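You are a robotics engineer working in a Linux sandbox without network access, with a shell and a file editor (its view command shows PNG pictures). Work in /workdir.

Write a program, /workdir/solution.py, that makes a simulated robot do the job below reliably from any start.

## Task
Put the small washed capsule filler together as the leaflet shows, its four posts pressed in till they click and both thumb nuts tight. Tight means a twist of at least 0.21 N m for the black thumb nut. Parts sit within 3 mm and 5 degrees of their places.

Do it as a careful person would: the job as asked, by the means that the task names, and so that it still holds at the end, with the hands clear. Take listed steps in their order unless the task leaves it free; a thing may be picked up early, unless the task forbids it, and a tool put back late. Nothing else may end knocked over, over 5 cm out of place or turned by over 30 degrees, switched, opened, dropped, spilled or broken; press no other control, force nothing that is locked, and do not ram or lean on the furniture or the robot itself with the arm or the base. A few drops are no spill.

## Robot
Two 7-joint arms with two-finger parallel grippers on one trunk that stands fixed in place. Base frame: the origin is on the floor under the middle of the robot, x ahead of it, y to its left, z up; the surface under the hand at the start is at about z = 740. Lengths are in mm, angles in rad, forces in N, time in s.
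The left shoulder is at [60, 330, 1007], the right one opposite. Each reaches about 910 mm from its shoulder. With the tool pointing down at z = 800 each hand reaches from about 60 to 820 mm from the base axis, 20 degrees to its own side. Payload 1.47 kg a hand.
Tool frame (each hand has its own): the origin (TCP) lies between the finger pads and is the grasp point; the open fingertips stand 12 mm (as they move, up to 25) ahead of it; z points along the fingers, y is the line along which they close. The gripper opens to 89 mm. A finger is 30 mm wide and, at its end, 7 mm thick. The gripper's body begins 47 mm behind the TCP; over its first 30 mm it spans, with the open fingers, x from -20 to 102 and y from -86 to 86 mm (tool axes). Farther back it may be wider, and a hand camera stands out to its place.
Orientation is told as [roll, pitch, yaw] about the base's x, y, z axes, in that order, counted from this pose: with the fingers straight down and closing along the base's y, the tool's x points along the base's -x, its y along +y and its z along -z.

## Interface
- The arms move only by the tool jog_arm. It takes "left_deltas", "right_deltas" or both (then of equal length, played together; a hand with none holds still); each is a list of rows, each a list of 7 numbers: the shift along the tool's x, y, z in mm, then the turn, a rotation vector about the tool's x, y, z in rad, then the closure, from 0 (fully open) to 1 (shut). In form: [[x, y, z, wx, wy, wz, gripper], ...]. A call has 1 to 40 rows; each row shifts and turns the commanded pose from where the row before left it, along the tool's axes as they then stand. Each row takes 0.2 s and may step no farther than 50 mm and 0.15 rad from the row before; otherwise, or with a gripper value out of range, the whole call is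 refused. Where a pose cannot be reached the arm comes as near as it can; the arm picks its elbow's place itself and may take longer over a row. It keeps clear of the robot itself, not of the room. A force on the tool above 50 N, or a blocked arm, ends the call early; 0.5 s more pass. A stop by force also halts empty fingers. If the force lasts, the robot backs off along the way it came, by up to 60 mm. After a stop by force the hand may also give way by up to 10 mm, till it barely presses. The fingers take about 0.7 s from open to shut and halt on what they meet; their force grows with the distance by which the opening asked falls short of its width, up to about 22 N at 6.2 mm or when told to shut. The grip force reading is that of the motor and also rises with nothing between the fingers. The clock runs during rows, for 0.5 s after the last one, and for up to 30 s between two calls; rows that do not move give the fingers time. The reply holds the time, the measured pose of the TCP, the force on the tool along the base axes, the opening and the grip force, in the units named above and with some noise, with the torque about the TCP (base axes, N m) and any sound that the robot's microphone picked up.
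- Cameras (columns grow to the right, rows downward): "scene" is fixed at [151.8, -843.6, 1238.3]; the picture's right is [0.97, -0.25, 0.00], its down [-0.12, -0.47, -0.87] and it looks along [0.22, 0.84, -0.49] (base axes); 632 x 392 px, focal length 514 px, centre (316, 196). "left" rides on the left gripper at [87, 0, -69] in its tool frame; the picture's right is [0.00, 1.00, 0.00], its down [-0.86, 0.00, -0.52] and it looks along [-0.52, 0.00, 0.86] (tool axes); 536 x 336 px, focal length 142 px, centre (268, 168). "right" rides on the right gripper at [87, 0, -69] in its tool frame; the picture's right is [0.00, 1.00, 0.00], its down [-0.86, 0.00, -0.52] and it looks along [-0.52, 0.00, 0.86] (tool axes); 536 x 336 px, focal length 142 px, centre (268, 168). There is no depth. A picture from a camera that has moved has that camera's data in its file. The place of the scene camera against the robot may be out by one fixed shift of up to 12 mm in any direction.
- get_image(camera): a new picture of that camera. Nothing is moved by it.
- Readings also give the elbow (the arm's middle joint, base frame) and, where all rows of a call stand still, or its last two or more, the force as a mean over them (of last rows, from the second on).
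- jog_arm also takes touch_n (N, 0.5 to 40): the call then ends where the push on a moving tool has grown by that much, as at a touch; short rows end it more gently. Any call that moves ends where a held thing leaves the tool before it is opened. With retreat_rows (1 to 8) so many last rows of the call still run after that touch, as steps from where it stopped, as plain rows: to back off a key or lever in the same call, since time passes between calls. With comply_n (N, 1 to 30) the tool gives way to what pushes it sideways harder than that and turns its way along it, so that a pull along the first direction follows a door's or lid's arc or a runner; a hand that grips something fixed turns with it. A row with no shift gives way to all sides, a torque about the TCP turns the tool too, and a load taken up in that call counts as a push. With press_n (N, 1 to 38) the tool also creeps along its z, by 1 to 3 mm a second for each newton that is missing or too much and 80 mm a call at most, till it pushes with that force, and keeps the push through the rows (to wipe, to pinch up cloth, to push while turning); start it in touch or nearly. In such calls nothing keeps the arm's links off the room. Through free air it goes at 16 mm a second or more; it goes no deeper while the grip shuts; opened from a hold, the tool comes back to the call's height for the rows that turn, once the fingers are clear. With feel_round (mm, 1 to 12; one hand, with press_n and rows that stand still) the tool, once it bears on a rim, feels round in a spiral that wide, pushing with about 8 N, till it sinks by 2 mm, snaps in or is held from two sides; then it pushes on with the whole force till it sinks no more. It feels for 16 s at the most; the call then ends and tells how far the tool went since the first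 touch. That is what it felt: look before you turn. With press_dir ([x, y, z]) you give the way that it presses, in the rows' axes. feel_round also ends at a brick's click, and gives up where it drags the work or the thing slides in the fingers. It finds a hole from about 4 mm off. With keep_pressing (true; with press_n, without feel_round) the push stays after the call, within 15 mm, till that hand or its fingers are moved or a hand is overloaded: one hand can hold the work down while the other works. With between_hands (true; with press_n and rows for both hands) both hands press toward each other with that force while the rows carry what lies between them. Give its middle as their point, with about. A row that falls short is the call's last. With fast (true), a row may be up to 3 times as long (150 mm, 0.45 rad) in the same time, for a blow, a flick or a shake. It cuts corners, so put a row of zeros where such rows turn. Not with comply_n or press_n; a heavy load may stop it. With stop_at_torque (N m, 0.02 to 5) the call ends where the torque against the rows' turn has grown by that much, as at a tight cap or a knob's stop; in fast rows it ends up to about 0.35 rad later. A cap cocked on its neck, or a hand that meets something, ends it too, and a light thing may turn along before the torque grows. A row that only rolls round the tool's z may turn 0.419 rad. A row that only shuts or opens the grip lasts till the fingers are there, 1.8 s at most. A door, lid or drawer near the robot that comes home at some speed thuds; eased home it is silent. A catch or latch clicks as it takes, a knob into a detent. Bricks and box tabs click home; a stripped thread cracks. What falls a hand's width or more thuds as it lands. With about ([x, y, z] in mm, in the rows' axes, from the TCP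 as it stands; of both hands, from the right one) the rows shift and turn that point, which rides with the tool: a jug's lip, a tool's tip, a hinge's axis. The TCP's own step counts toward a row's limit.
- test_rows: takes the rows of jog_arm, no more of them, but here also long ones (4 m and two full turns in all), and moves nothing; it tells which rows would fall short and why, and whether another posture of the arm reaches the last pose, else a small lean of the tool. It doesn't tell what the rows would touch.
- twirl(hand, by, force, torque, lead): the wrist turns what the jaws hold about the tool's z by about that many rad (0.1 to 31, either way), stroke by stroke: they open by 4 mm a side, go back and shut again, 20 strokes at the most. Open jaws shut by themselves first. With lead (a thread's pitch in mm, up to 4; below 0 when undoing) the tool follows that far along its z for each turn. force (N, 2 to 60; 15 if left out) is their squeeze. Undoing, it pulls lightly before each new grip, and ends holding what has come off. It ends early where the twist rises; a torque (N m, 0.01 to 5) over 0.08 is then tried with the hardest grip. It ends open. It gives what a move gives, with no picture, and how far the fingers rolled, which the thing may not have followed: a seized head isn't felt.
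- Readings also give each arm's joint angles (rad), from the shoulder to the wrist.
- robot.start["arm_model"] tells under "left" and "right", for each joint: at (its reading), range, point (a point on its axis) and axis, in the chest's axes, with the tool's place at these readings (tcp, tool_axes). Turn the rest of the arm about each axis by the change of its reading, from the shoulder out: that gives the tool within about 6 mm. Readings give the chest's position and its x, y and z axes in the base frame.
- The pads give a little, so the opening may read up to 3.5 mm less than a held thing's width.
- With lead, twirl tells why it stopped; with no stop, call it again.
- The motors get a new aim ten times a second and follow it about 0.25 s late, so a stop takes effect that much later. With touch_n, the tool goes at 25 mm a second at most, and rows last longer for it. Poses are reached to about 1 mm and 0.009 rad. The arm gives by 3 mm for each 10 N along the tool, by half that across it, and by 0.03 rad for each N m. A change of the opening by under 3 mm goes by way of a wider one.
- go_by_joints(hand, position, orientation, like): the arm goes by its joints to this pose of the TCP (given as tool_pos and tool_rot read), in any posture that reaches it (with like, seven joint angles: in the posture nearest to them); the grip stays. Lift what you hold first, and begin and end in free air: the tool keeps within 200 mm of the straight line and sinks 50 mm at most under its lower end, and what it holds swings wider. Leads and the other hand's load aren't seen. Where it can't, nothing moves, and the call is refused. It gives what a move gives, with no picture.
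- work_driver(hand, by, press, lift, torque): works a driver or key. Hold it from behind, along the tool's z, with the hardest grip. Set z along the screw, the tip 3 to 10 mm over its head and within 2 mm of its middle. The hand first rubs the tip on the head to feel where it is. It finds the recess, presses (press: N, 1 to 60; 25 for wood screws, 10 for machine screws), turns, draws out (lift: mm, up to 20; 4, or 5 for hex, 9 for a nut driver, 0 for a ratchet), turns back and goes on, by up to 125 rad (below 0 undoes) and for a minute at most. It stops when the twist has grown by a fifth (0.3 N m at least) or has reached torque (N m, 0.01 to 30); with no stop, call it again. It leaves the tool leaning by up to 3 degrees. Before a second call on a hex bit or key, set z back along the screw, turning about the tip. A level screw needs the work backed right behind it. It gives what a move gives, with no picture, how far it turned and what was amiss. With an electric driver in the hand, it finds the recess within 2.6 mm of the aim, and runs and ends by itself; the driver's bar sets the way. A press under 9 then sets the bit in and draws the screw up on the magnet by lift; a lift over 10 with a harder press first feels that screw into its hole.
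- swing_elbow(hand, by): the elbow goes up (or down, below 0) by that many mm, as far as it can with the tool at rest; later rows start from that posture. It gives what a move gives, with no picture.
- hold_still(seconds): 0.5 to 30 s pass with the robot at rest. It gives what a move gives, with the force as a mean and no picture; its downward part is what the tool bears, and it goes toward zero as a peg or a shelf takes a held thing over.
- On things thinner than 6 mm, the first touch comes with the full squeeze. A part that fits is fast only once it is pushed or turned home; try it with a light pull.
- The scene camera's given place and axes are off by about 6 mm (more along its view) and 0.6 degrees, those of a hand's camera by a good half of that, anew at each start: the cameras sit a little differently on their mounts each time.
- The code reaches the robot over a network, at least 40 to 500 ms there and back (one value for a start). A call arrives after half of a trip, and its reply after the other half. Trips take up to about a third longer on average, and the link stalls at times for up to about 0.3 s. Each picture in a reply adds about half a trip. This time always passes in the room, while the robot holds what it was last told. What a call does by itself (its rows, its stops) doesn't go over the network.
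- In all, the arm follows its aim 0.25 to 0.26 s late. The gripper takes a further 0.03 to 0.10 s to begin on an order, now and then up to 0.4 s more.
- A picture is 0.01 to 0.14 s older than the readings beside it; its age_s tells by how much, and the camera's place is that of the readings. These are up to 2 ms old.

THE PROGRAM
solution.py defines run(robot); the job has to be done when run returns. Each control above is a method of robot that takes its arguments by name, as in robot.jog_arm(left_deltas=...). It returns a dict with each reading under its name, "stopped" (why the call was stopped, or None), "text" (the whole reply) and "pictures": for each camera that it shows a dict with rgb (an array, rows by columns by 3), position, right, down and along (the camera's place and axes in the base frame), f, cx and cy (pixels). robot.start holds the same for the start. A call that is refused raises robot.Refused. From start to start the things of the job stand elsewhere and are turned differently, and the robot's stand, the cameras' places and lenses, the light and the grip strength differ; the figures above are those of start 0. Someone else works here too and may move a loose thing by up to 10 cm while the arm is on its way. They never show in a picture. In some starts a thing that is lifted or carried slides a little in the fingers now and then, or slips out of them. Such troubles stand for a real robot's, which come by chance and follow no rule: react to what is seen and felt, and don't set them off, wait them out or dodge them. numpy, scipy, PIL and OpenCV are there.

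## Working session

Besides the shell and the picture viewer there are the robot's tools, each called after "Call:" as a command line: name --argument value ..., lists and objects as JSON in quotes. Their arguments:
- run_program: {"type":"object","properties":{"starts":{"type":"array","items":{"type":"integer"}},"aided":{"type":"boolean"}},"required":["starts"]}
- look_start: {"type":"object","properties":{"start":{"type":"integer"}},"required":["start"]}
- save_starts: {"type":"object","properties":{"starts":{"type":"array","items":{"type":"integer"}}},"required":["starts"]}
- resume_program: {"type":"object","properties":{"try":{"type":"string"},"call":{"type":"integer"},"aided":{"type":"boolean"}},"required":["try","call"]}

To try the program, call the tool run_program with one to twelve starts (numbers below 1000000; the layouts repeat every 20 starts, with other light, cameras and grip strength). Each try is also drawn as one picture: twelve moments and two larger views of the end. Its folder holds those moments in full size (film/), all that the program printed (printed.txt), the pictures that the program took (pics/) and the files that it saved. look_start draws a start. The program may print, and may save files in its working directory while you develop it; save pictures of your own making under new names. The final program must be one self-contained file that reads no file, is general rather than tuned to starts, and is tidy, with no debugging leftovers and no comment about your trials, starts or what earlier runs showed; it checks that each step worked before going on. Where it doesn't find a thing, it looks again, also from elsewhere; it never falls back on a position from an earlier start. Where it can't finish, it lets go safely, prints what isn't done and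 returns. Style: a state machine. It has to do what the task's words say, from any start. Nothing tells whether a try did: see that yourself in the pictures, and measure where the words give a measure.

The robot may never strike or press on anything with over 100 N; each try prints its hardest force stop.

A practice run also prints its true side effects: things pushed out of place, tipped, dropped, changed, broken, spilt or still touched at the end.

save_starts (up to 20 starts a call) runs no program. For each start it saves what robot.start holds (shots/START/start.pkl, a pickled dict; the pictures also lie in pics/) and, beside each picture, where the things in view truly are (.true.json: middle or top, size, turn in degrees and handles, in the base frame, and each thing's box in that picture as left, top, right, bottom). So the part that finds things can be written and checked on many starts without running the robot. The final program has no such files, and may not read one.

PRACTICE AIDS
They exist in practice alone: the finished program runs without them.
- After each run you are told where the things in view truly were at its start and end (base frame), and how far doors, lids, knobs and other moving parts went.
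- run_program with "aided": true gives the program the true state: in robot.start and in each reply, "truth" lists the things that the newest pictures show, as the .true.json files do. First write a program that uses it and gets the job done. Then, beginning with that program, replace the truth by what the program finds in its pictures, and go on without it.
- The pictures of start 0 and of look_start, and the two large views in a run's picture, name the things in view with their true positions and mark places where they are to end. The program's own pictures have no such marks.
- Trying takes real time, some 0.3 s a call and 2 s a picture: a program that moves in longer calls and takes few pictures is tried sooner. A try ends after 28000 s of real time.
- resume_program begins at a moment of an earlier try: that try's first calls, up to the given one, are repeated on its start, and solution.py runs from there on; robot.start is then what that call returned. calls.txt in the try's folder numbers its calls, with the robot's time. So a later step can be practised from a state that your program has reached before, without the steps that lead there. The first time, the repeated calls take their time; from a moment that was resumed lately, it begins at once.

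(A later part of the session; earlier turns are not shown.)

Call:
run_program --starts '[135,156,138,142,144,152,157,159,146,149]' --aided true

```text
start 135: the program ran to its end; ended at 1633 s after 1044 calls; force stops 0; side effects: none; picture: runs/035_start135/film.png
truly, at the start (base frame, mm): coil spring middle [209.0, -200.0, 750.0], turned -12.0 degrees; coil spring middle [408.0, -323.0, 747.0], turned 3.0 degrees; coil spring middle [540.0, -121.0, 762.0], turned -27.0 degrees; coil spring middle [287.0, -347.0, 750.0], turned -101.0 degrees; ejector plate middle [480.0, 235.0, 772.0], turned -90.0 degrees; long hole plate middle [285.0, 10.0, 770.0], turned -90.0 degrees; small middle plate middle [275.0, 235.0, 768.0], turned -90.0 degrees; small capping plate middle [377.0, 235.0, 769.0], turned -90.0 degrees; small guard frame middle [270.0, -215.0, 770.0], turned -90.0 degrees; steel washer middle [447.0, -155.0, 761.0], turned -90.0 degrees; steel washer middle [447.0, -195.0, 761.0], turned -90.0 degrees; small blue tamper middle [540.0, -319.0, 766.0], turned -15.0 degrees; white scraper card middle [525.0, 10.0, 779.0], turned -90.0 degrees; guide post middle [345.0, -155.0, 795.0], turned -90.0 degrees; guide post middle [345.0, -195.0, 795.0], turned -90.0 degrees; guide post middle [345.0, -235.0, 795.0], turned -90.0 degrees
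truly, at the end (base frame, mm): ejector plate middle [442.0, 8.0, 778.0], turned -92.0 degrees; long hole plate middle [443.0, 8.0, 801.0], turned -92.0 degrees; small middle plate middle [443.0, 8.0, 811.0], turned -92.0 degrees; small capping plate middle [443.0, 8.0, 820.0], turned -92.0 degrees; small guard frame middle [443.0, 8.0, 831.0], turned -92.0 degrees; small blue tamper middle [443.0, 7.0, 835.0], turned 89.0 degrees; white scraper card middle [396.0, 8.0, 797.0], turned -92.0 degrees; guide post middle [462.0, 77.0, 802.0], turned -77.0 degrees; guide post middle [426.0, 78.0, 802.0], turned -64.0 degrees; guide post middle [458.0, -63.0, 802.0], turned -77.0 degrees; guide post middle [423.0, -62.0, 802.0], turned -60.0 degrees; black thumb nut middle [445.0, 119.0, 816.0], turned 85.0 degrees; black thumb nut middle [439.0, -105.0, 816.0], turned 137.0 degrees; divider middle [565.0, -600.0, 774.0], turned 0.0 degrees; slotted block middle [565.0, -600.0, 750.0], turned 0.0 degrees; cloth tray middle [325.0, -825.0, 762.0], turned -90.0 degrees
19 placed, 1633s; check: the long plate does not show in its place; thumb nuts tight; seat: the scraper card does not find its way; the filler is together

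start 156: the program ran to its end; ended at 1482 s after 934 calls; force stops 0; side effects: none; picture: runs/035_start156/film.png
truly, at the start (base frame, mm): coil spring middle [356.0, 73.0, 762.0], turned -7.0 degrees; coil spring middle [415.0, -286.0, 762.0], turned -126.0 degrees; coil spring middle [489.0, -326.0, 762.0], turned 28.0 degrees; coil spring middle [226.0, -167.0, 762.0], turned -23.0 degrees; ejector plate middle [480.0, 185.0, 772.0], turned -90.0 degrees; long hole plate middle [285.0, -40.0, 770.0], turned -90.0 degrees; small middle plate middle [275.0, 185.0, 768.0], turned -90.0 degrees; small capping plate middle [377.0, 185.0, 769.0], turned -90.0 degrees; small guard frame middle [319.0, -466.0, 746.0], turned -148.0 degrees; small blue tamper middle [580.0, -294.0, 765.0], turned -169.0 degrees; white scraper card middle [525.0, -40.0, 779.0], turned -90.0 degrees; guide post middle [345.0, -205.0, 795.0], turned -90.0 degrees; guide post middle [345.0, -245.0, 795.0], turned -90.0 degrees; guide post middle [345.0, -285.0, 795.0], turned -90.0 degrees; guide post middle [345.0, -325.0, 795.0], turned -90.0 degrees; black thumb nut middle [259.0, -326.0, 760.0], turned -20.0 degrees
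truly, at the end (base frame, mm): coil spring middle [426.0, -112.0, 785.0], turned -27.0 degrees; ejector plate middle [444.0, -41.0, 778.0], turned -89.0 degrees; long hole plate middle [444.0, -42.0, 801.0], turned -89.0 degrees; small middle plate middle [444.0, -40.0, 811.0], turned -89.0 degrees; small capping plate middle [443.0, -42.0, 820.0], turned -89.0 degrees; small guard frame middle [444.0, -41.0, 831.0], turned -89.0 degrees; small blue tamper middle [443.0, -41.0, 835.0], turned -89.0 degrees; white scraper card middle [396.0, -41.0, 797.0], turned -89.0 degrees; guide post middle [426.0, -111.0, 802.0], turned -74.0 degrees; guide post middle [460.0, 29.0, 802.0], turned -59.0 degrees; guide post middle [424.0, 29.0, 802.0], turned -44.0 degrees; black thumb nut middle [441.0, 71.0, 816.0], turned -23.0 degrees; black thumb nut middle [445.0, -153.0, 816.0], turned -163.0 degrees; green t-shirt middle [371.0, 700.0, 770.0], its own corners (two of the hem, then the upper outer ends) [[270.0, 716.0, 746.0], [414.0, 782.0, 753.0], [412.0, 755.0, 745.0], [291.0, 658.0, 745.0]], the middle of its top edge [405.0, 681.0, 754.0], 22% lying open; divider middle [565.0, -650.0, 774.0], turned 0.0 degrees; slotted block middle [565.0, -650.0, 750.0], turned 0.0 degrees
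19 placed, 1482s; pick: the fingers did not get hold of the spring; approach: the spring is no longer where it was; thumb nuts tight; the filler is together

start 138: the program ran to its end; ended at 1664 s after 995 calls; force stops 0; side effects: none; picture: runs/035_start138/film.png
truly, at the start (base frame, mm): coil spring middle [457.0, -396.0, 750.0], turned 128.0 degrees; coil spring middle [495.0, 5.0, 762.0], turned -72.0 degrees; coil spring middle [501.0, -154.0, 762.0], turned -50.0 degrees; coil spring middle [548.0, -380.0, 750.0], turned 119.0 degrees; ejector plate middle [630.0, 185.0, 772.0], turned -90.0 degrees; long hole plate middle [435.0, -40.0, 770.0], turned -90.0 degrees; small middle plate middle [425.0, 185.0, 768.0], turned -90.0 degrees; small capping plate middle [527.0, 185.0, 769.0], turned -90.0 degrees; small guard frame middle [420.0, -265.0, 770.0], turned -90.0 degrees; steel washer middle [597.0, -205.0, 761.0], turned -90.0 degrees; steel washer middle [597.0, -245.0, 761.0], turned -90.0 degrees; small blue tamper middle [661.0, -238.0, 770.0], turned -86.0 degrees; white scraper card middle [675.0, -40.0, 779.0], turned -90.0 degrees; guide post middle [495.0, -205.0, 795.0], turned -90.0 degrees; guide post middle [495.0, -245.0, 795.0], turned -90.0 degrees; guide post middle [495.0, -285.0, 795.0], turned -90.0 degrees
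truly, at the end (base frame, mm): coil spring middle [576.0, -111.0, 785.0], turned -82.0 degrees; ejector plate middle [595.0, -41.0, 778.0], turned -91.0 degrees; long hole plate middle [594.0, -42.0, 801.0], turned -90.0 degrees; small middle plate middle [594.0, -41.0, 811.0], turned -90.0 degrees; small capping plate middle [594.0, -41.0, 820.0], turned -90.0 degrees; small guard frame middle [594.0, -41.0, 831.0], turned -90.0 degrees; small blue tamper middle [594.0, -40.0, 835.0], turned -90.0 degrees; white scraper card middle [548.0, -42.0, 797.0], turned -90.0 degrees; guide post middle [612.0, -112.0, 802.0], turned -75.0 degrees; guide post middle [576.0, -112.0, 802.0], turned -75.0 degrees; guide post middle [613.0, 28.0, 802.0], turned -61.0 degrees; guide post middle [577.0, 28.0, 802.0], turned -60.0 degrees; black thumb nut middle [594.0, -154.0, 816.0], turned -141.0 degrees; black thumb nut middle [595.0, 70.0, 816.0], turned -140.0 degrees; green t-shirt middle [521.0, 700.0, 770.0], its own corners (two of the hem, then the upper outer ends) [[420.0, 716.0, 746.0], [564.0, 782.0, 753.0], [562.0, 755.0, 745.0], [441.0, 659.0, 745.0]], the middle of its top edge [555.0, 681.0, 754.0], 22% lying open
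19 placed, 1664s; check: the spring does not show in its place; thumb nuts tight; the filler is together

start 142: the program ran to its end; ended at 1456 s after 1006 calls; force stops 0; side effects: none; picture: runs/035_start142/film.png
truly, at the start (base frame, mm): coil spring middle [397.0, -145.0, 762.0], turned 139.0 degrees; coil spring middle [351.0, 29.0, 762.0], turned -5.0 degrees; coil spring middle [396.0, -243.0, 762.0], turned 149.0 degrees; coil spring middle [443.0, -274.0, 750.0], turned 144.0 degrees; ejector plate middle [534.0, 357.0, 760.0], turned -32.0 degrees; long hole plate middle [285.0, 60.0, 770.0], turned -90.0 degrees; small middle plate middle [275.0, 285.0, 768.0], turned -90.0 degrees; small capping plate middle [377.0, 285.0, 769.0], turned -90.0 degrees; small guard frame middle [270.0, -165.0, 770.0], turned -90.0 degrees; steel washer middle [447.0, -105.0, 761.0], turned -90.0 degrees; steel washer middle [447.0, -145.0, 761.0], turned -90.0 degrees; small blue tamper middle [540.0, -77.0, 770.0], turned 81.0 degrees; white scraper card middle [525.0, 60.0, 779.0], turned -90.0 degrees; guide post middle [345.0, -105.0, 795.0], turned -90.0 degrees; guide post middle [345.0, -145.0, 795.0], turned -90.0 degrees; guide post middle [345.0, -185.0, 795.0], turned -90.0 degrees
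truly, at the end (base frame, mm): coil spring middle [427.0, -10.0, 785.0], turned 97.0 degrees; ejector plate middle [445.0, 59.0, 778.0], turned -91.0 degrees; long hole plate middle [446.0, 60.0, 801.0], turned -90.0 degrees; small middle plate middle [445.0, 60.0, 811.0], turned -90.0 degrees; small capping plate middle [445.0, 59.0, 820.0], turned -90.0 degrees; small guard frame middle [446.0, 60.0, 831.0], turned -90.0 degrees; small blue tamper middle [446.0, 61.0, 835.0], turned 90.0 degrees; white scraper card middle [399.0, 59.0, 797.0], turned -90.0 degrees; guide post middle [463.0, -11.0, 802.0], turned -75.0 degrees; guide post middle [427.0, -10.0, 802.0], turned -61.0 degrees; black thumb nut middle [445.0, -53.0, 816.0], turned -22.0 degrees; divider middle [565.0, -550.0, 774.0], turned 0.0 degrees; slotted block middle [565.0, -550.0, 750.0], turned 0.0 degrees; cloth tray middle [325.0, -775.0, 762.0], turned -90.0 degrees; green t-shirt middle [371.0, 800.0, 770.0], its own corners (two of the hem, then the upper outer ends) [[271.0, 816.0, 746.0], [415.0, 882.0, 753.0], [413.0, 854.0, 745.0], [291.0, 758.0, 745.0]], the middle of its top edge [406.0, 781.0, 754.0], 22% lying open
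19 placed, 1456s; thumb nuts tight; the filler is together

start 144: the program ran to its end; ended at 2039 s after 1081 calls; force stops 0; side effects: none; picture: runs/035_start144/film.png
truly, at the start (base frame, mm): coil spring middle [446.0, 144.0, 762.0], turned 118.0 degrees; coil spring middle [312.0, 201.0, 747.0], turned 93.0 degrees; coil spring middle [508.0, -47.0, 762.0], turned 48.0 degrees; coil spring middle [435.0, -20.0, 762.0], turned -88.0 degrees; ejector plate middle [580.0, 335.0, 772.0], turned -90.0 degrees; long hole plate middle [385.0, 110.0, 770.0], turned -90.0 degrees; small middle plate middle [375.0, 335.0, 768.0], turned -90.0 degrees; small capping plate middle [477.0, 335.0, 769.0], turned -90.0 degrees; small guard frame middle [370.0, -115.0, 770.0], turned -90.0 degrees; small blue tamper middle [610.0, -115.0, 770.0], turned -90.0 degrees; white scraper card middle [625.0, 110.0, 779.0], turned -90.0 degrees; guide post middle [445.0, -55.0, 795.0], turned -90.0 degrees; guide post middle [445.0, -95.0, 795.0], turned -90.0 degrees; guide post middle [445.0, -135.0, 795.0], turned -90.0 degrees; guide post middle [445.0, -175.0, 795.0], turned -90.0 degrees; black thumb nut middle [299.0, -131.0, 748.0], turned 2.0 degrees
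truly, at the end (base frame, mm): coil spring middle [526.0, 179.0, 785.0], turned 163.0 degrees; ejector plate middle [544.0, 108.0, 778.0], turned -91.0 degrees; long hole plate middle [543.0, 109.0, 801.0], turned -90.0 degrees; small middle plate middle [543.0, 109.0, 811.0], turned -91.0 degrees; small capping plate middle [544.0, 109.0, 820.0], turned -91.0 degrees; small guard frame middle [544.0, 108.0, 831.0], turned -90.0 degrees; small blue tamper middle [544.0, 107.0, 835.0], turned -91.0 degrees; white scraper card middle [497.0, 109.0, 797.0], turned -90.0 degrees; guide post middle [562.0, 178.0, 802.0], turned -61.0 degrees; guide post middle [526.0, 178.0, 802.0], turned -91.0 degrees; guide post middle [561.0, 38.0, 802.0], turned -76.0 degrees; guide post middle [525.0, 38.0, 802.0], turned -76.0 degrees; black thumb nut middle [545.0, 220.0, 816.0], turned -46.0 degrees; black thumb nut middle [543.0, -4.0, 816.0], turned 119.0 degrees; cloth tray middle [425.0, -725.0, 762.0], turned -90.0 degrees; divider middle [665.0, -500.0, 774.0], turned 0.0 degrees
19 placed, 2039s; check: the spring does not show in its place; approach: the thumb nut is no longer where it was; thumb nuts tight; the filler is together

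start 152: the program ran to its end; ended at 1443 s after 895 calls; force stops 0; side effects: none; picture: runs/035_start152/film.png
truly, at the start (base frame, mm): coil spring middle [542.0, 161.0, 762.0], turned 157.0 degrees; coil spring middle [436.0, -231.0, 762.0], turned -23.0 degrees; coil spring middle [359.0, 120.0, 762.0], turned 56.0 degrees; coil spring middle [336.0, -266.0, 747.0], turned -2.0 degrees; ejector plate middle [480.0, 285.0, 772.0], turned -90.0 degrees; long hole plate middle [285.0, 60.0, 770.0], turned -90.0 degrees; small middle plate middle [275.0, 285.0, 768.0], turned -90.0 degrees; small capping plate middle [377.0, 285.0, 769.0], turned -90.0 degrees; small guard frame middle [270.0, -165.0, 770.0], turned -90.0 degrees; small blue tamper middle [506.0, -295.0, 758.0], turned -16.0 degrees; white scraper card middle [525.0, 60.0, 779.0], turned -90.0 degrees; guide post middle [345.0, -105.0, 795.0], turned -90.0 degrees; guide post middle [345.0, -145.0, 795.0], turned -90.0 degrees; guide post middle [345.0, -185.0, 795.0], turned -90.0 degrees; guide post middle [345.0, -225.0, 795.0], turned -90.0 degrees; black thumb nut middle [354.0, -53.0, 760.0], turned 53.0 degrees
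truly, at the end (base frame, mm): ejector plate middle [445.0, 60.0, 778.0], turned -90.0 degrees; long hole plate middle [445.0, 60.0, 801.0], turned -90.0 degrees; small middle plate middle [444.0, 60.0, 811.0], turned -91.0 degrees; small capping plate middle [445.0, 60.0, 820.0], turned -91.0 degrees; small guard frame middle [445.0, 60.0, 831.0], turned -91.0 degrees; small blue tamper middle [445.0, 60.0, 835.0], turned -90.0 degrees; white scraper card middle [398.0, 60.0, 797.0], turned -90.0 degrees; guide post middle [463.0, 130.0, 802.0], turned -66.0 degrees; guide post middle [427.0, 131.0, 802.0], turned -75.0 degrees; guide post middle [462.0, -10.0, 802.0], turned -75.0 degrees; guide post middle [426.0, -9.0, 802.0], turned -75.0 degrees; black thumb nut middle [445.0, 172.0, 817.0], turned -179.0 degrees; black thumb nut middle [444.0, -52.0, 816.0], turned -112.0 degrees; divider middle [565.0, -550.0, 774.0], turned 0.0 degrees; slotted block middle [565.0, -550.0, 750.0], turned 0.0 degrees; cloth tray middle [325.0, -775.0, 762.0], turned -90.0 degrees
19 placed, 1443s; thumb nuts tight; the filler is together

start 157: the program ran to its end; ended at 1736 s after 1075 calls; force stops 0; side effects: none; picture: runs/035_start157/film.png
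truly, at the start (base frame, mm): coil spring middle [242.0, -172.0, 750.0], turned 119.0 degrees; coil spring middle [591.0, -123.0, 762.0], turned 129.0 degrees; coil spring middle [307.0, -329.0, 750.0], turned 107.0 degrees; coil spring middle [245.0, -23.0, 750.0], turned -115.0 degrees; ejector plate middle [601.0, 296.0, 760.0], turned -25.0 degrees; long hole plate middle [335.0, 10.0, 770.0], turned -90.0 degrees; small middle plate middle [325.0, 235.0, 768.0], turned -90.0 degrees; small capping plate middle [427.0, 235.0, 769.0], turned -90.0 degrees; small guard frame middle [320.0, -215.0, 770.0], turned -90.0 degrees; steel washer middle [497.0, -155.0, 761.0], turned -90.0 degrees; steel washer middle [497.0, -195.0, 761.0], turned -90.0 degrees; small blue tamper middle [537.0, -266.0, 770.0], turned -7.0 degrees; white scraper card middle [575.0, 10.0, 779.0], turned -90.0 degrees; guide post middle [395.0, -155.0, 795.0], turned -90.0 degrees; guide post middle [395.0, -195.0, 795.0], turned -90.0 degrees; guide post middle [395.0, -235.0, 795.0], turned -90.0 degrees
truly, at the end (base frame, mm): ejector plate middle [494.0, 10.0, 778.0], turned -90.0 degrees; long hole plate middle [494.0, 9.0, 801.0], turned -90.0 degrees; small middle plate middle [494.0, 9.0, 811.0], turned -90.0 degrees; small capping plate middle [494.0, 10.0, 820.0], turned -90.0 degrees; small guard frame middle [494.0, 10.0, 831.0], turned -90.0 degrees; steel washer middle [495.0, 121.0, 807.0], turned -45.0 degrees; small blue tamper middle [493.0, 11.0, 835.0], turned 90.0 degrees; white scraper card middle [449.0, 10.0, 797.0], turned -90.0 degrees; guide post middle [513.0, 79.0, 802.0], turned -75.0 degrees; guide post middle [477.0, 79.0, 802.0], turned -90.0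 degrees; guide post middle [476.0, -61.0, 802.0], turned -76.0 degrees; black thumb nut middle [495.0, 121.0, 816.0], turned -108.0 degrees; black thumb nut middle [494.0, -103.0, 817.0], turned 53.0 degrees; green t-shirt middle [421.0, 750.0, 770.0], its own corners (two of the hem, then the upper outer ends) [[320.0, 766.0, 746.0], [464.0, 832.0, 753.0], [462.0, 805.0, 745.0], [341.0, 709.0, 745.0]], the middle of its top edge [455.0, 731.0, 754.0], 22% lying open; divider middle [615.0, -600.0, 774.0], turned 0.0 degrees; slotted block middle [615.0, -600.0, 750.0], turned 0.0 degrees
19 placed, 1736s; check: the spring does not show in its place; check: the long plate does not show in its place; thumb nuts tight; check: the scraper card does not show in its place; the filler is together

start 159: the program ran to its end; ended at 1599 s after 894 calls; force stops 0; side effects: none; picture: runs/035_start159/film.png
truly, at the start (base frame, mm): coil spring middle [611.0, -294.0, 750.0], turned 91.0 degrees; coil spring middle [399.0, -19.0, 762.0], turned 160.0 degrees; coil spring middle [360.0, -414.0, 750.0], turned -77.0 degrees; coil spring middle [423.0, -293.0, 762.0], turned -169.0 degrees; ejector plate middle [530.0, 185.0, 772.0], turned -90.0 degrees; long hole plate middle [335.0, -40.0, 770.0], turned -90.0 degrees; small middle plate middle [325.0, 185.0, 768.0], turned -90.0 degrees; small capping plate middle [427.0, 185.0, 769.0], turned -90.0 degrees; small guard frame middle [320.0, -265.0, 770.0], turned -90.0 degrees; steel washer middle [497.0, -245.0, 761.0], turned -90.0 degrees; small blue tamper middle [560.0, -265.0, 770.0], turned -90.0 degrees; white scraper card middle [575.0, -40.0, 779.0], turned -90.0 degrees;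 guide post middle [395.0, -205.0, 795.0], turned -90.0 degrees; guide post middle [395.0, -245.0, 795.0], turned -90.0 degrees; guide post middle [395.0, -285.0, 795.0], turned -90.0 degrees; guide post middle [395.0, -325.0, 795.0], turned -90.0 degrees
truly, at the end (base frame, mm): ejector plate middle [494.0, -42.0, 778.0], turned -91.0 degrees; long hole plate middle [495.0, -42.0, 801.0], turned -91.0 degrees; small middle plate middle [495.0, -42.0, 811.0], turned -91.0 degrees; small capping plate middle [494.0, -42.0, 820.0], turned -91.0 degrees; small guard frame middle [494.0, -41.0, 831.0], turned -91.0 degrees; steel washer middle [493.0, -153.0, 808.0], turned -92.0 degrees; small blue tamper middle [495.0, -41.0, 835.0], turned -91.0 degrees; white scraper card middle [448.0, -40.0, 797.0], turned -91.0 degrees; guide post middle [511.0, -112.0, 802.0], turned -91.0 degrees; guide post middle [475.0, -111.0, 802.0], turned -91.0 degrees; guide post middle [514.0, 28.0, 802.0], turned -61.0 degrees; guide post middle [478.0, 29.0, 802.0], turned -61.0 degrees; black thumb nut middle [493.0, -153.0, 816.0], turned -113.0 degrees; green t-shirt middle [421.0, 700.0, 770.0], its own corners (two of the hem, then the upper outer ends) [[320.0, 716.0, 746.0], [464.0, 782.0, 753.0], [462.0, 755.0, 745.0], [341.0, 659.0, 745.0]], the middle of its top edge [455.0, 681.0, 754.0], 22% lying open; divider middle [615.0, -650.0, 774.0], turned 0.0 degrees; slotted block middle [615.0, -650.0, 750.0], turned 0.0 degrees
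19 placed, 1599s; thumb nuts tight; the filler is together

start 146: the program ran to its end; ended at 1771 s after 912 calls; force stops 0; side effects: none; picture: runs/035_start146/film.png
truly, at the start (base frame, mm): coil spring middle [360.0, -377.0, 750.0], turned 59.0 degrees; coil spring middle [500.0, -352.0, 762.0], turned -143.0 degrees; coil spring middle [506.0, -403.0, 750.0], turned -40.0 degrees; coil spring middle [278.0, -146.0, 762.0], turned -60.0 degrees; ejector plate middle [530.0, 185.0, 772.0], turned -90.0 degrees; long hole plate middle [335.0, -40.0, 770.0], turned -90.0 degrees; small middle plate middle [325.0, 185.0, 768.0], turned -90.0 degrees; small capping plate middle [427.0, 185.0, 769.0], turned -90.0 degrees; small guard frame middle [320.0, -265.0, 770.0], turned -90.0 degrees; steel washer middle [497.0, -205.0, 761.0], turned -90.0 degrees; steel washer middle [497.0, -245.0, 761.0], turned -90.0 degrees; small blue tamper middle [581.0, -228.0, 770.0], turned -80.0 degrees; white scraper card middle [575.0, -40.0, 779.0], turned -90.0 degrees; guide post middle [395.0, -205.0, 795.0], turned -90.0 degrees; guide post middle [395.0, -245.0, 795.0], turned -90.0 degrees; guide post middle [395.0, -285.0, 795.0], turned -90.0 degrees
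truly, at the end (base frame, mm): ejector plate middle [494.0, -40.0, 778.0], turned -91.0 degrees; long hole plate middle [494.0, -41.0, 801.0], turned -91.0 degrees; small middle plate middle [493.0, -41.0, 811.0], turned -91.0 degrees; small capping plate middle [494.0, -41.0, 820.0], turned -91.0 degrees; small guard frame middle [494.0, -41.0, 831.0], turned -91.0 degrees; small blue tamper middle [494.0, -40.0, 835.0], turned -90.0 degrees; white scraper card middle [447.0, -41.0, 797.0], turned -91.0 degrees; guide post middle [511.0, -111.0, 802.0], turned -90.0 degrees; guide post middle [475.0, -110.0, 802.0], turned -91.0 degrees; guide post middle [513.0, 29.0, 802.0], turned -58.0 degrees; guide post middle [477.0, 30.0, 802.0], turned -61.0 degrees; black thumb nut middle [495.0, 72.0, 816.0], turned 72.0 degrees; black thumb nut middle [493.0, -152.0, 816.0], turned -99.0 degrees; divider middle [615.0, -650.0, 774.0], turned 0.0 degrees; slotted block middle [615.0, -650.0, 750.0], turned 0.0 degrees
19 placed, 1771s; thumb nuts tight; the filler is together

start 149: the program ran to its end; ended at 1634 s after 949 calls; force stops 0; side effects: none; picture: runs/035_start149/film.png
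truly, at the start (base frame, mm): coil spring middle [211.0, 55.0, 750.0], turned -108.0 degrees; coil spring middle [197.0, -70.0, 750.0], turned 59.0 degrees; coil spring middle [556.0, -18.0, 750.0], turned 13.0 degrees; coil spring middle [367.0, -377.0, 747.0], turned -1.0 degrees; ejector plate middle [480.0, 185.0, 772.0], turned -90.0 degrees; long hole plate middle [285.0, -40.0, 770.0], turned -90.0 degrees; small middle plate middle [275.0, 185.0, 768.0], turned -90.0 degrees; small capping plate middle [377.0, 185.0, 769.0], turned -90.0 degrees; small guard frame middle [270.0, -265.0, 770.0], turned -90.0 degrees; steel washer middle [447.0, -205.0, 761.0], turned -90.0 degrees; steel washer middle [447.0, -245.0, 761.0], turned -90.0 degrees; small blue tamper middle [513.0, -394.0, 758.0], turned 19.0 degrees; white scraper card middle [525.0, -40.0, 779.0], turned -90.0 degrees; guide post middle [345.0, -205.0, 795.0], turned -90.0 degrees; guide post middle [345.0, -245.0, 795.0], turned -90.0 degrees; guide post middle [345.0, -285.0, 795.0], turned -90.0 degrees
truly, at the end (base frame, mm): coil spring middle [426.0, 32.0, 785.0], turned -14.0 degrees; ejector plate middle [445.0, -38.0, 778.0], turned -89.0 degrees; long hole plate middle [445.0, -39.0, 801.0], turned -89.0 degrees; small middle plate middle [444.0, -38.0, 811.0], turned -89.0 degrees; small capping plate middle [444.0, -39.0, 820.0], turned -89.0 degrees; small guard frame middle [444.0, -39.0, 831.0], turned -89.0 degrees; small blue tamper middle [445.0, -38.0, 835.0], turned 90.0 degrees; white scraper card middle [397.0, -38.0, 797.0], turned -90.0 degrees; guide post middle [463.0, -108.0, 802.0], turned -89.0 degrees; guide post middle [427.0, -109.0, 802.0], turned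 -74.0 degrees; guide post middle [461.0, 32.0, 802.0], turned -60.0 degrees; guide post middle [425.0, 31.0, 802.0], turned -45.0 degrees; black thumb nut middle [445.0, -151.0, 816.0], turned -157.0 degrees; black thumb nut middle [443.0, 73.0, 816.0], turned -65.0 degrees; divider middle [565.0, -650.0, 774.0], turned 0.0 degrees; slotted block middle [565.0, -650.0, 750.0], turned 0.0 degrees
19 placed, 1634s; thumb nuts tight; the filler is together
```

```bash
cd /workdir; cp -r src /tmp/src_bak_035; for s in 135 156 138 144 157; do echo == $s; grep -n "MISHAP" runs/035_start$s/log.txt; done; grep -h " gap " runs/035_*/log.txt | awk '{printf "%s ", $4}'; echo; grep -h "twi " runs/035_*/log.txt | sed "s/.*rolled': '//; s/', 'str.*//" | tr '\n' ' ' | cut -c1-600
```

```text
== 135
424:[426 665s] MISHAP the long plate does not show in its place
982:[975 1518s] MISHAP the scraper card does not find its way
== 156
257:[255 402s] MISHAP the fingers did not get hold of the spring
272:[272 418s] MISHAP the spring is no longer where it was
== 138
263:[271 462s] MISHAP the spring does not show in its place
== 144
280:[299 561s] MISHAP the spring does not show in its place
596:[624 1176s] MISHAP the thumb nut is no longer where it was
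== 157
365:[370 573s] MISHAP the spring does not show in its place
457:[458 728s] MISHAP the long plate does not show in its place
1003:[989 1578s] MISHAP the scraper card does not show in its place
7.64 -0.06 1.04 7.84 0.14 7.54 0.44 7.74 0.14 7.44 0.74 7.74 0.14 7.44 0.54 7.74 0.64 7.54 0.24 7.64 0.74 7.64 0.04 7.64 0.94 7.44 0.74 7.84 0.74 7.54 0.34 7.74 0.74 7.64 0.64 7.54 0.44 7.64 0.64 7.64 0.44 
1.745 3.997 0.384 1.71 2.513 [817 1390s]     twi l 1 {'hand': 'left', 'by': 12, 'torque': 0.3, 'lead': 1.25} [594.6  70.5 837.4] [-0.    0.    2.63] F [ 0.3 -1.  -0.1] M -0.03 w 39.9 {'stopped': 'the twist at the wrist rose to the torque asked for 1.728 3.386 0.017 2.67 2.967 0.017 3.089 1.71 0.035 3.176 2.199 0.017 0.017 3.56 0.017 2.443 2.426 0.279 2.496 0.035 0.035 2.234 2.705 0.192 
```

```bash
cd /workdir; export W=160; echo 135; ./S 035_start135 405 470; echo 138; ./S 035_start138 258 300; echo 144; ./S 035_start144 285 330; echo 157; ./S 035_start157 360 400;  ./S 035_start157 440 490; ./S 035_start157 975 1020
```

```text
135
406 confirm True long plate m1.7 [285.0 10.2 770.] yaw0.0 tilt0.0 err[0.0 0.2 0.] tt 0
407 plan left direct hold 0 open 72 66
414 load shift [-0.7 -0.0 -0.1] [0.3 -0.1 0.2] long plate m1.7 [341.6 9.8 878.9] yaw-0.2 tilt0.5 err[0.6 -0.1 -0.0] tt 1
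426 seen True long plate m1.2 [444.2 9.7 806.1] yaw-0.1 tilt3.6 err[0.2 -0.2 0.1] tt 4 off [-0.8 0.2 5.4]
426 >> check: the long plate does not show in its place
427 plan left direct hold 0 open 72 66
441 confirm True long plate m1.6 [444.3 9.3 806.7] yaw-0.1 tilt3.0 err[0.3 -0.6 0.7] tt 4
442 plan left direct hold 0 open 72 66
450 load shift [-0.5 -0.0 1.2] [-0.3 -0.8 0.0] long plate m1.7 [338.5 9.7 876.5] yaw-0.1 tilt1.3 err[0.5 -0.2 -0.4] tt 1
467 seen True long plate m1.3 [445.3 9.0 801.2] yaw0.1 tilt0.1 err[0.3 0.0 0.2] tt 0 off [0.1 -0.0 0.5]
467 >> long plate in place
468 plan left direct hold 0 open 28.6 22.6
138
258 load shift [0. 0. 0.] [0. 0. 0.] spring m0.8 [612.8 -109.8 900.3] yaw135.0 tilt4.7 err[-1.2 1.1 17.3] tt 0
271 seen True spring m0.8 [615.5 -111.9 790.4] yaw-0.0 tilt0.3 err[2.5 -1.9 5.4] tt 0 off [2. -2.7 5.7]
271 >> check: the spring does not show in its place
273 plan right direct hold 0 open 23.0 20.0
289 cand spring m0.3 [610.4 -107.2 844.8] yaw9.0 tilt90.0 
289 confirm True spring m1.1 [613.5 -110.2 784.7] yaw8.8 tilt0.0 err[0.5 -0.2 -0.3] tt 0
289 >> spring in place
290 plan right direct hold 0 open 29.0 23.0
144
299 seen True spring m0.9 [565.2 181.9 793.6] yaw-0.1 tilt0.1 err[2.2 2.9 8.6] tt 0 off [2.6 2.2 8.9]
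299 >> check: the spring does not show in its place
300 plan left direct hold 0 open 20.4 20.0
314 cand spring m0.3 [539.6 153.8 784.9] yaw12.1 tilt0.1 
314 confirm True spring m1.0 [562.7 179.3 785.8] yaw-23.5 tilt0.1 err[-0.2 0.3 0.8] tt 0
314 >> spring in place
315 plan left direct hold 42 open 23 23
330 cand spring m0.9 [311.9 201.4 747.0] yaw2.5 tilt90.0 err[-0.0 0.4 0.0] tt 90
330 confirm True spring m0.9 [311.9 201.4 747.5] yaw2.4 tilt90.0 err[-0.0 0.4 0.5] tt 90
157
370 seen True spring m0.6 [514.5 -61.7 793.7] yaw-0.3 tilt0.9 err[2.5 -2.7 8.7] tt 0 off [1.8 -2.6 9.0]
370 >> check: the spring does not show in its place
371 plan left direct hold 0 open 20.4 20.0
386 cand spring m0.1 [510. -56.0 843.4] yaw10.7 tilt90.0 
386 confirm True spring m1.0 [512.2 -58.9 784.8] yaw8.1 tilt0.1 err[0.2 0.0 -0.1] tt 0
386 >> spring in place
387 plan left direct hold 0 open 29.0 20.0
444 load shift [-1.0 -0.1 0.1] [-0.2 0.3 -0.0] long plate m1.6 [392.1 10.9 878.5] yaw-0.0 tilt0.8 err[0.1 -0.0 -0.4] tt 1
458 seen True long plate m1.3 [494.6 10.7 805.9] yaw-0.3 tilt3.8 err[-0.3 -0.2 -0.0] tt 4 off [-0.5 -0.4 5.2]
458 >> check: the long plate does not show in its place
459 plan left direct hold 0 open 72 66
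474 confirm True long plate m1.6 [494.7 10.3 806.4] yaw-0.2 tilt3.3 err[-0.2 -0.6 0.4] tt 4
475 plan left direct hold 0 open 72 66
483 load shift [-0.8 -0.1 5.0] [-0.1 0.1 -0.0] long plate m1.6 [389.6 9.2 873.7] yaw-0.1 tilt0.0 err[-0.3 0.2 -0.3] tt 0
977 load shift [0. 0. 0.] [0. 0. 0.] scraper card m0.2 [445.1 6.0 885.0] yaw-0.2 tilt8.7 err[-0.8 0.0 -2.9] tt 0
989 seen True scraper card m0.5 [453.1 9.3 796.5] yaw-0.5 tilt0.6 err[3.1 0.3 -0.4] tt 7 off [5.4 0.7 0.0]
989 >> check: the scraper card does not show in its place
990 plan right direct hold 0 open 84 78
1004 cand scraper card m0.5 [449.7 8.8 798.8] yaw-0.4 tilt6.5 err[-0.3 -0.1 1.8] tt 7
1004 confirm True scraper card m0.5 [449.6 8.8 798.8] yaw-0.4 tilt6.6 err[-0.3 -0.1 1.8] tt 7
1005 plan right direct hold 4 open 84 78
1013 load shift [0. 0. 0.] [0. 0. 0.] scraper card m0.4 [450.3 10.4 881.8] yaw179.7 tilt4.3 err[2.3 -0.5 -3.1] tt 0
```

```bash
cd /workdir; export W=160; echo 135; ./L 035_start135 955 1000 | cut -c1-150; echo 156; ./S 035_start156 235 310; echo 144; ./S 035_start144 610 670
```

```text
135
[955 1482s] plan left direct hold 0 open 84 78 wind [0.61 0.74] goal [395.65 8.74 769.7]
[957 1488s] jog l 12 [605.1 3.5 853.7] [0. 0.01 0.] F [0.3 0.9 -0.3] M -0.01 w 83.8 
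[959 1490s] jog l 3 [518.2 9.5 832.7] [-0. -0.01 -0.01] F [-0.2 0.4 0.9] M 0.0 w 83.8 
[960 1490s] confirm True scraper card m0.52 [525.01 10.32 778.75] yaw0.0 tilt0.0 err[0.01 0.32 -0.25] tt 0
[961 1490s] plan left direct hold 0 open 84 78 wind [0.61 0.74] goal [395.65 8.74 769.7]
[961 1490s] PICK scraper card 
[962 1491s] jog l 1 [520.4 10.2 831.5] [0. 0.01 0.] F [-0.3 -0.4 -0.8] M 0.0 w 83.8 
[963 1494s] jog l 12 {'touch_n': 4} [521. 11.5 798.2] [0. 0. 0.] F [0.7 -0.4 -0.2] M 0.01 w 83.8 
[964 1495s] jog l 1 [520.1 10.8 799.3] [0. 0. 0.] F [-0.5 0.2 0.5] M 0.01 w 83.8 
[965 1497s] jog l 2 [519.9 10.4 799.1] [-0. 0. 0.] F [-0.4 0.4 0.8] M -0.01 w 70.2 
[966 1498s] jog l 4 [519.4 11.4 825.7] [-0. 0. 0.] F [-0.6 0.8 -0.3] M 0.0 w 70.2 
[966 1498s] CARRY scraper card 
[967 1500s] jog l 8 [390.8 9.1 910.] [0.01 0. -0.03] F [0.9 0. -0.4] M 0.03 w 70.2 
[968 1500s] load shift [0. 0. 0.] [0. 0. 0.] scraper card m0.35 [396.72 8.86 881.96] yaw-1.6 tilt7.4 err[-0.28 -0.14 -3.04] tt 0 | before err[-1.08 0.
[968 1500s] base [442.52 7.27 752.] -1.7 moved 0.1 m1.19
[968 1500s] SEAT scraper card 
[969 1504s] jog l 5 [391.4 7.6 853.9] [-0. -0. -0.03] F [-0.3 0.2 -0.5] M -0.01 w 70.2 
[970 1506s] jog l 6 {'touch_n': 3} [390. 9.9 831.] [-0. -0. -0.03] F [-0.2 -0.2 -0.2] M -0.02 w 70.2 
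[971 1506s] jog l 1 [390.2 7.8 830.8] [-0. -0. -0.03] F [-1.3 0.5 -0.2] M 0.04 w 70.2 
[972 1507s] jog l 1 [390.3 9.1 830.8] [-0. -0. -0.03] F [-1.3 -0.7 -0.3] M 0.04 w 70.2 
[973 1509s] jog l 8 {'touch_n': 3} [389.4 9.3 822.1] [-0. -0. -0.03] F [-0.2 0. -0.4] M 0.05 w 70.2 {'stopped': 'row 6 (left hand): TOUCH
[974 1511s] jog l 5 {'press_n': 5} [390.1 8.5 822.2] [-0. 0. -0.03] F [-0.7 0. 5.] M 0.03 w 70.2 
[975 1518s] jog l 3 {'press_n': 5, 'feel_round': 4} [386.7 8.8 821.9] [-0. -0.03 -0.03] F [-0.1 0.1 0.5] M -0.03 w 70.2 {'stopped': 'row 3 (left hand)
[975 1518s] MISHAP the scraper card does not find its way
[975 1518s] >> seat: the scraper card does not find its way
[975 1518s] RECOVER scraper card 
[976 1520s] jog l 6 {'touch_n': 3} [387.9 8.8 833.5] [-0.01 -0.03 -0.03] F [-0.4 -0.6 -0.1] M 0.0 w 70.2 
[977 1522s] jog l 5 [386.5 8.5 873.3] [-0.01 -0.03 -0.03] F [-0.2 0.5 -0.6] M 0.01 w 70.2 
[978 1523s] jog l 2 [389.4 8.6 909.8] [-0.01 -0.03 -0.03] F [0.1 0.8 0.3] M -0.04 w 70.2 
[978 1523s] CARRY scraper card 
[979 1524s] jog l 1 [390.6 9. 910.3] [-0. -0. -0.03] F [-0.3 0.6 0.] M 0.01 w 70.2 
[980 1524s] load shift [0. 0. 0.] [-0. 0. 0.] scraper card m0.36 [396.57 8.5 882.28] yaw-1.6 tilt6.8 err[-0.43 -0.5 -2.72] tt 2 | before err[-1.2 -0.2
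[980 1524s] base [442.97 6.83 752.] -1.76 moved 0.6 m1.21
[980 1524s] SEAT scraper card 
[981 1527s] jog l 5 [389.8 10.9 854.9] [0. 0.01 -0.03] F [0.1 -0.5 -0.1] M -0.01 w 70.2 
[982 1530s] jog l 7 {'touch_n': 3} [391. 6.3 831.9] [-0. -0. -0.03] F [-0.3 -0.5 0.7] M -0.03 w 70.2 {'stopped': 'row 7 (left hand): TOUCH
[983 1530s] jog l 1 [389.9 8.7 835.3] [0. -0. -0.03] F [-0.5 -0.6 -0.2] M 0.0 w 70.2 
[984 1531s] jog l 1 [391.7 7.9 835.8] [0. -0. -0.03] F [-0.3 0.4 0.] M -0.02 w 70.2 
[985 1532s] jog l 1 [391.1 8.7 836.9] [0. -0. -0.03] F [0.1 0.1 -0.2] M 0.02 w 70.2 
[986 1533s] jog l 1 [391.2 8.6 835.6] [0. -0. -0.03] F [-0.1 0.3 -0.1] M -0.04 w 70.2 
[987 1534s] jog l 8 {'touch_n': 3} [390.2 8.1 831.9] [-0. -0. -0.03] F [-0.3 0.1 -0.2] M 0.03 w 70.2 {'stopped': 'row 4 (left hand): TOUCH
[988 1536s] jog l 5 {'press_n': 5} [390.3 7.7 831.8] [-0. -0.01 -0.03] F [0.4 0. 3.6] M 0.02 w 70.2 
[989 1537s] jog l 1 [390.9 7.8 832.2] [-0. -0. -0.03] F [-1.4 -0.1 1.9] M -0.02 w 70.2 
[990 1538s] jog l 1 [390.3 9.4 832.7] [0. -0. -0.03] F [1.2 0.4 0.4] M -0.02 w 70.2 
[991 1538s] jog l 1 [390.8 8.4 833.9] [-0. -0. -0.03] F [0.4 -0.4 -0.6] M -0.02 w 70.2 
[992 1544s] jog l 3 {'press_n': 5, 'feel_round': 4} [388.4 8.3 822.1] [-0. -0.01 -0.03] F [-0.6 -0.1 0.9] M 0.0 w 70.2 {'stopped': 'row 3 (left hand):
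[993 1545s] jog l 2 [388.4 8.3 822.1] [-0. -0.01 -0.03] F [0.7 -0.2 -0.1] M 0.03 w 77.7 
[994 1547s] jog l 5 [389.6 8.9 862.3] [-0. -0.01 -0.03] F [-0.3 -0.3 -0.3] M -0.04 w 77.7 
[995 1548s] jog l 1 [387.3 8.8 884.5] [-0. -0.01 -0.03] F [-0.7 0.7 0.5] M -0.03 w 77.7 
[995 1548s] CHECK scraper card 
[998 1550s] jog l 3 [477.6 3.3 873.4] [0. 0.01 -0.] F [-0.1 -0.4 -0.2] M -0.02 w 77.7 
[999 1550s] base [442.46 7.63 752.] -1.76 moved 0.9 m0.93
[999 1550s] seen True scraper card m0.58 [395.38 8.05 796.23] yaw-1.7 tilt0.5 err[-0.62 0.05 -0.77] tt 0 off [-0.1 -1.02 -0.22]
[999 1550s] >> scraper card in place
[999 1550s] CHOOSE scraper card rss159/285
[999 1550s] APPROACH tamper 
[1000 1556s] jog l 14 [325.1 478.3 1017.9] [-0.01 0. 0.9] F [-0.2 0.2 -0.2] M -0.01 w 77.7 
156
249 cand spring m1.2 [356. 72.9 761.2] yaw4.3 tilt0.1 err[-0. -0.0 -0.7] tt 0
249 confirm True spring m1.2 [355.8 72.9 762.0] yaw1.5 tilt0.1 err[-0.1 -0.0 0.0] tt 0
250 plan right direct hold 0 open 23.0 20.0
255 >> pick: the fingers did not get hold of the spring
258 plan right direct hold 0 open 23.0 20.0
272 confirm False spring m1.2 [355.8 72.9 762.0] yaw1.5 tilt0.1 
272 >> approach: the spring is no longer where it was
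288 truth ((226.0, -167.0, 762.0), -23.0, 0) ((335.0, 19.0, 762.0), -17.0, 0) ((463.0, -110.0, 785.0), -172.0, 0) ((489.0, -326.0, 762.0), 28.0, 0)
288 cand spring m1.2 [335.8 19.1 761.2] yaw-1.6 tilt0.1 err[0.8 0.1 -0.7] tt 0
289 plan right direct hold 0 open 29.0 23.0
305 cand spring m1.1 [335.4 19.3 761.1] yaw27.9 tilt0.3 err[0.4 0.3 -0.9] tt 0
305 confirm True spring m1.1 [335.4 19.3 762.0] yaw32.0 tilt0.2 err[0.4 0.3 0.0] tt 0
306 plan right direct hold 0 open 29.0 23.0
144
610 plan left direct hold 0 open 40.8 34.8
624 confirm False thumb nut m1.3 [455.9 -245.4 747.9] yaw5.7 tilt0.1 
624 >> approach: the thumb nut is no longer where it was
647 truth ((545.0, 221.0, 824.0), 47.0, 0)
647 cand thumb nut m1.3 [367.3 -268.5 747.6] yaw-5.8 tilt0.1 
648 plan right direct hold 0 open 40.8 34.8
662 cand thumb nut m1.2 [366.8 -267.8 748.1] yaw-4.0 tilt0.0 
662 confirm True thumb nut m1.5 [366.8 -267.9 748.0] yaw-29.8 tilt0.1 
663 plan right direct hold 0 open 40.8 34.8
```

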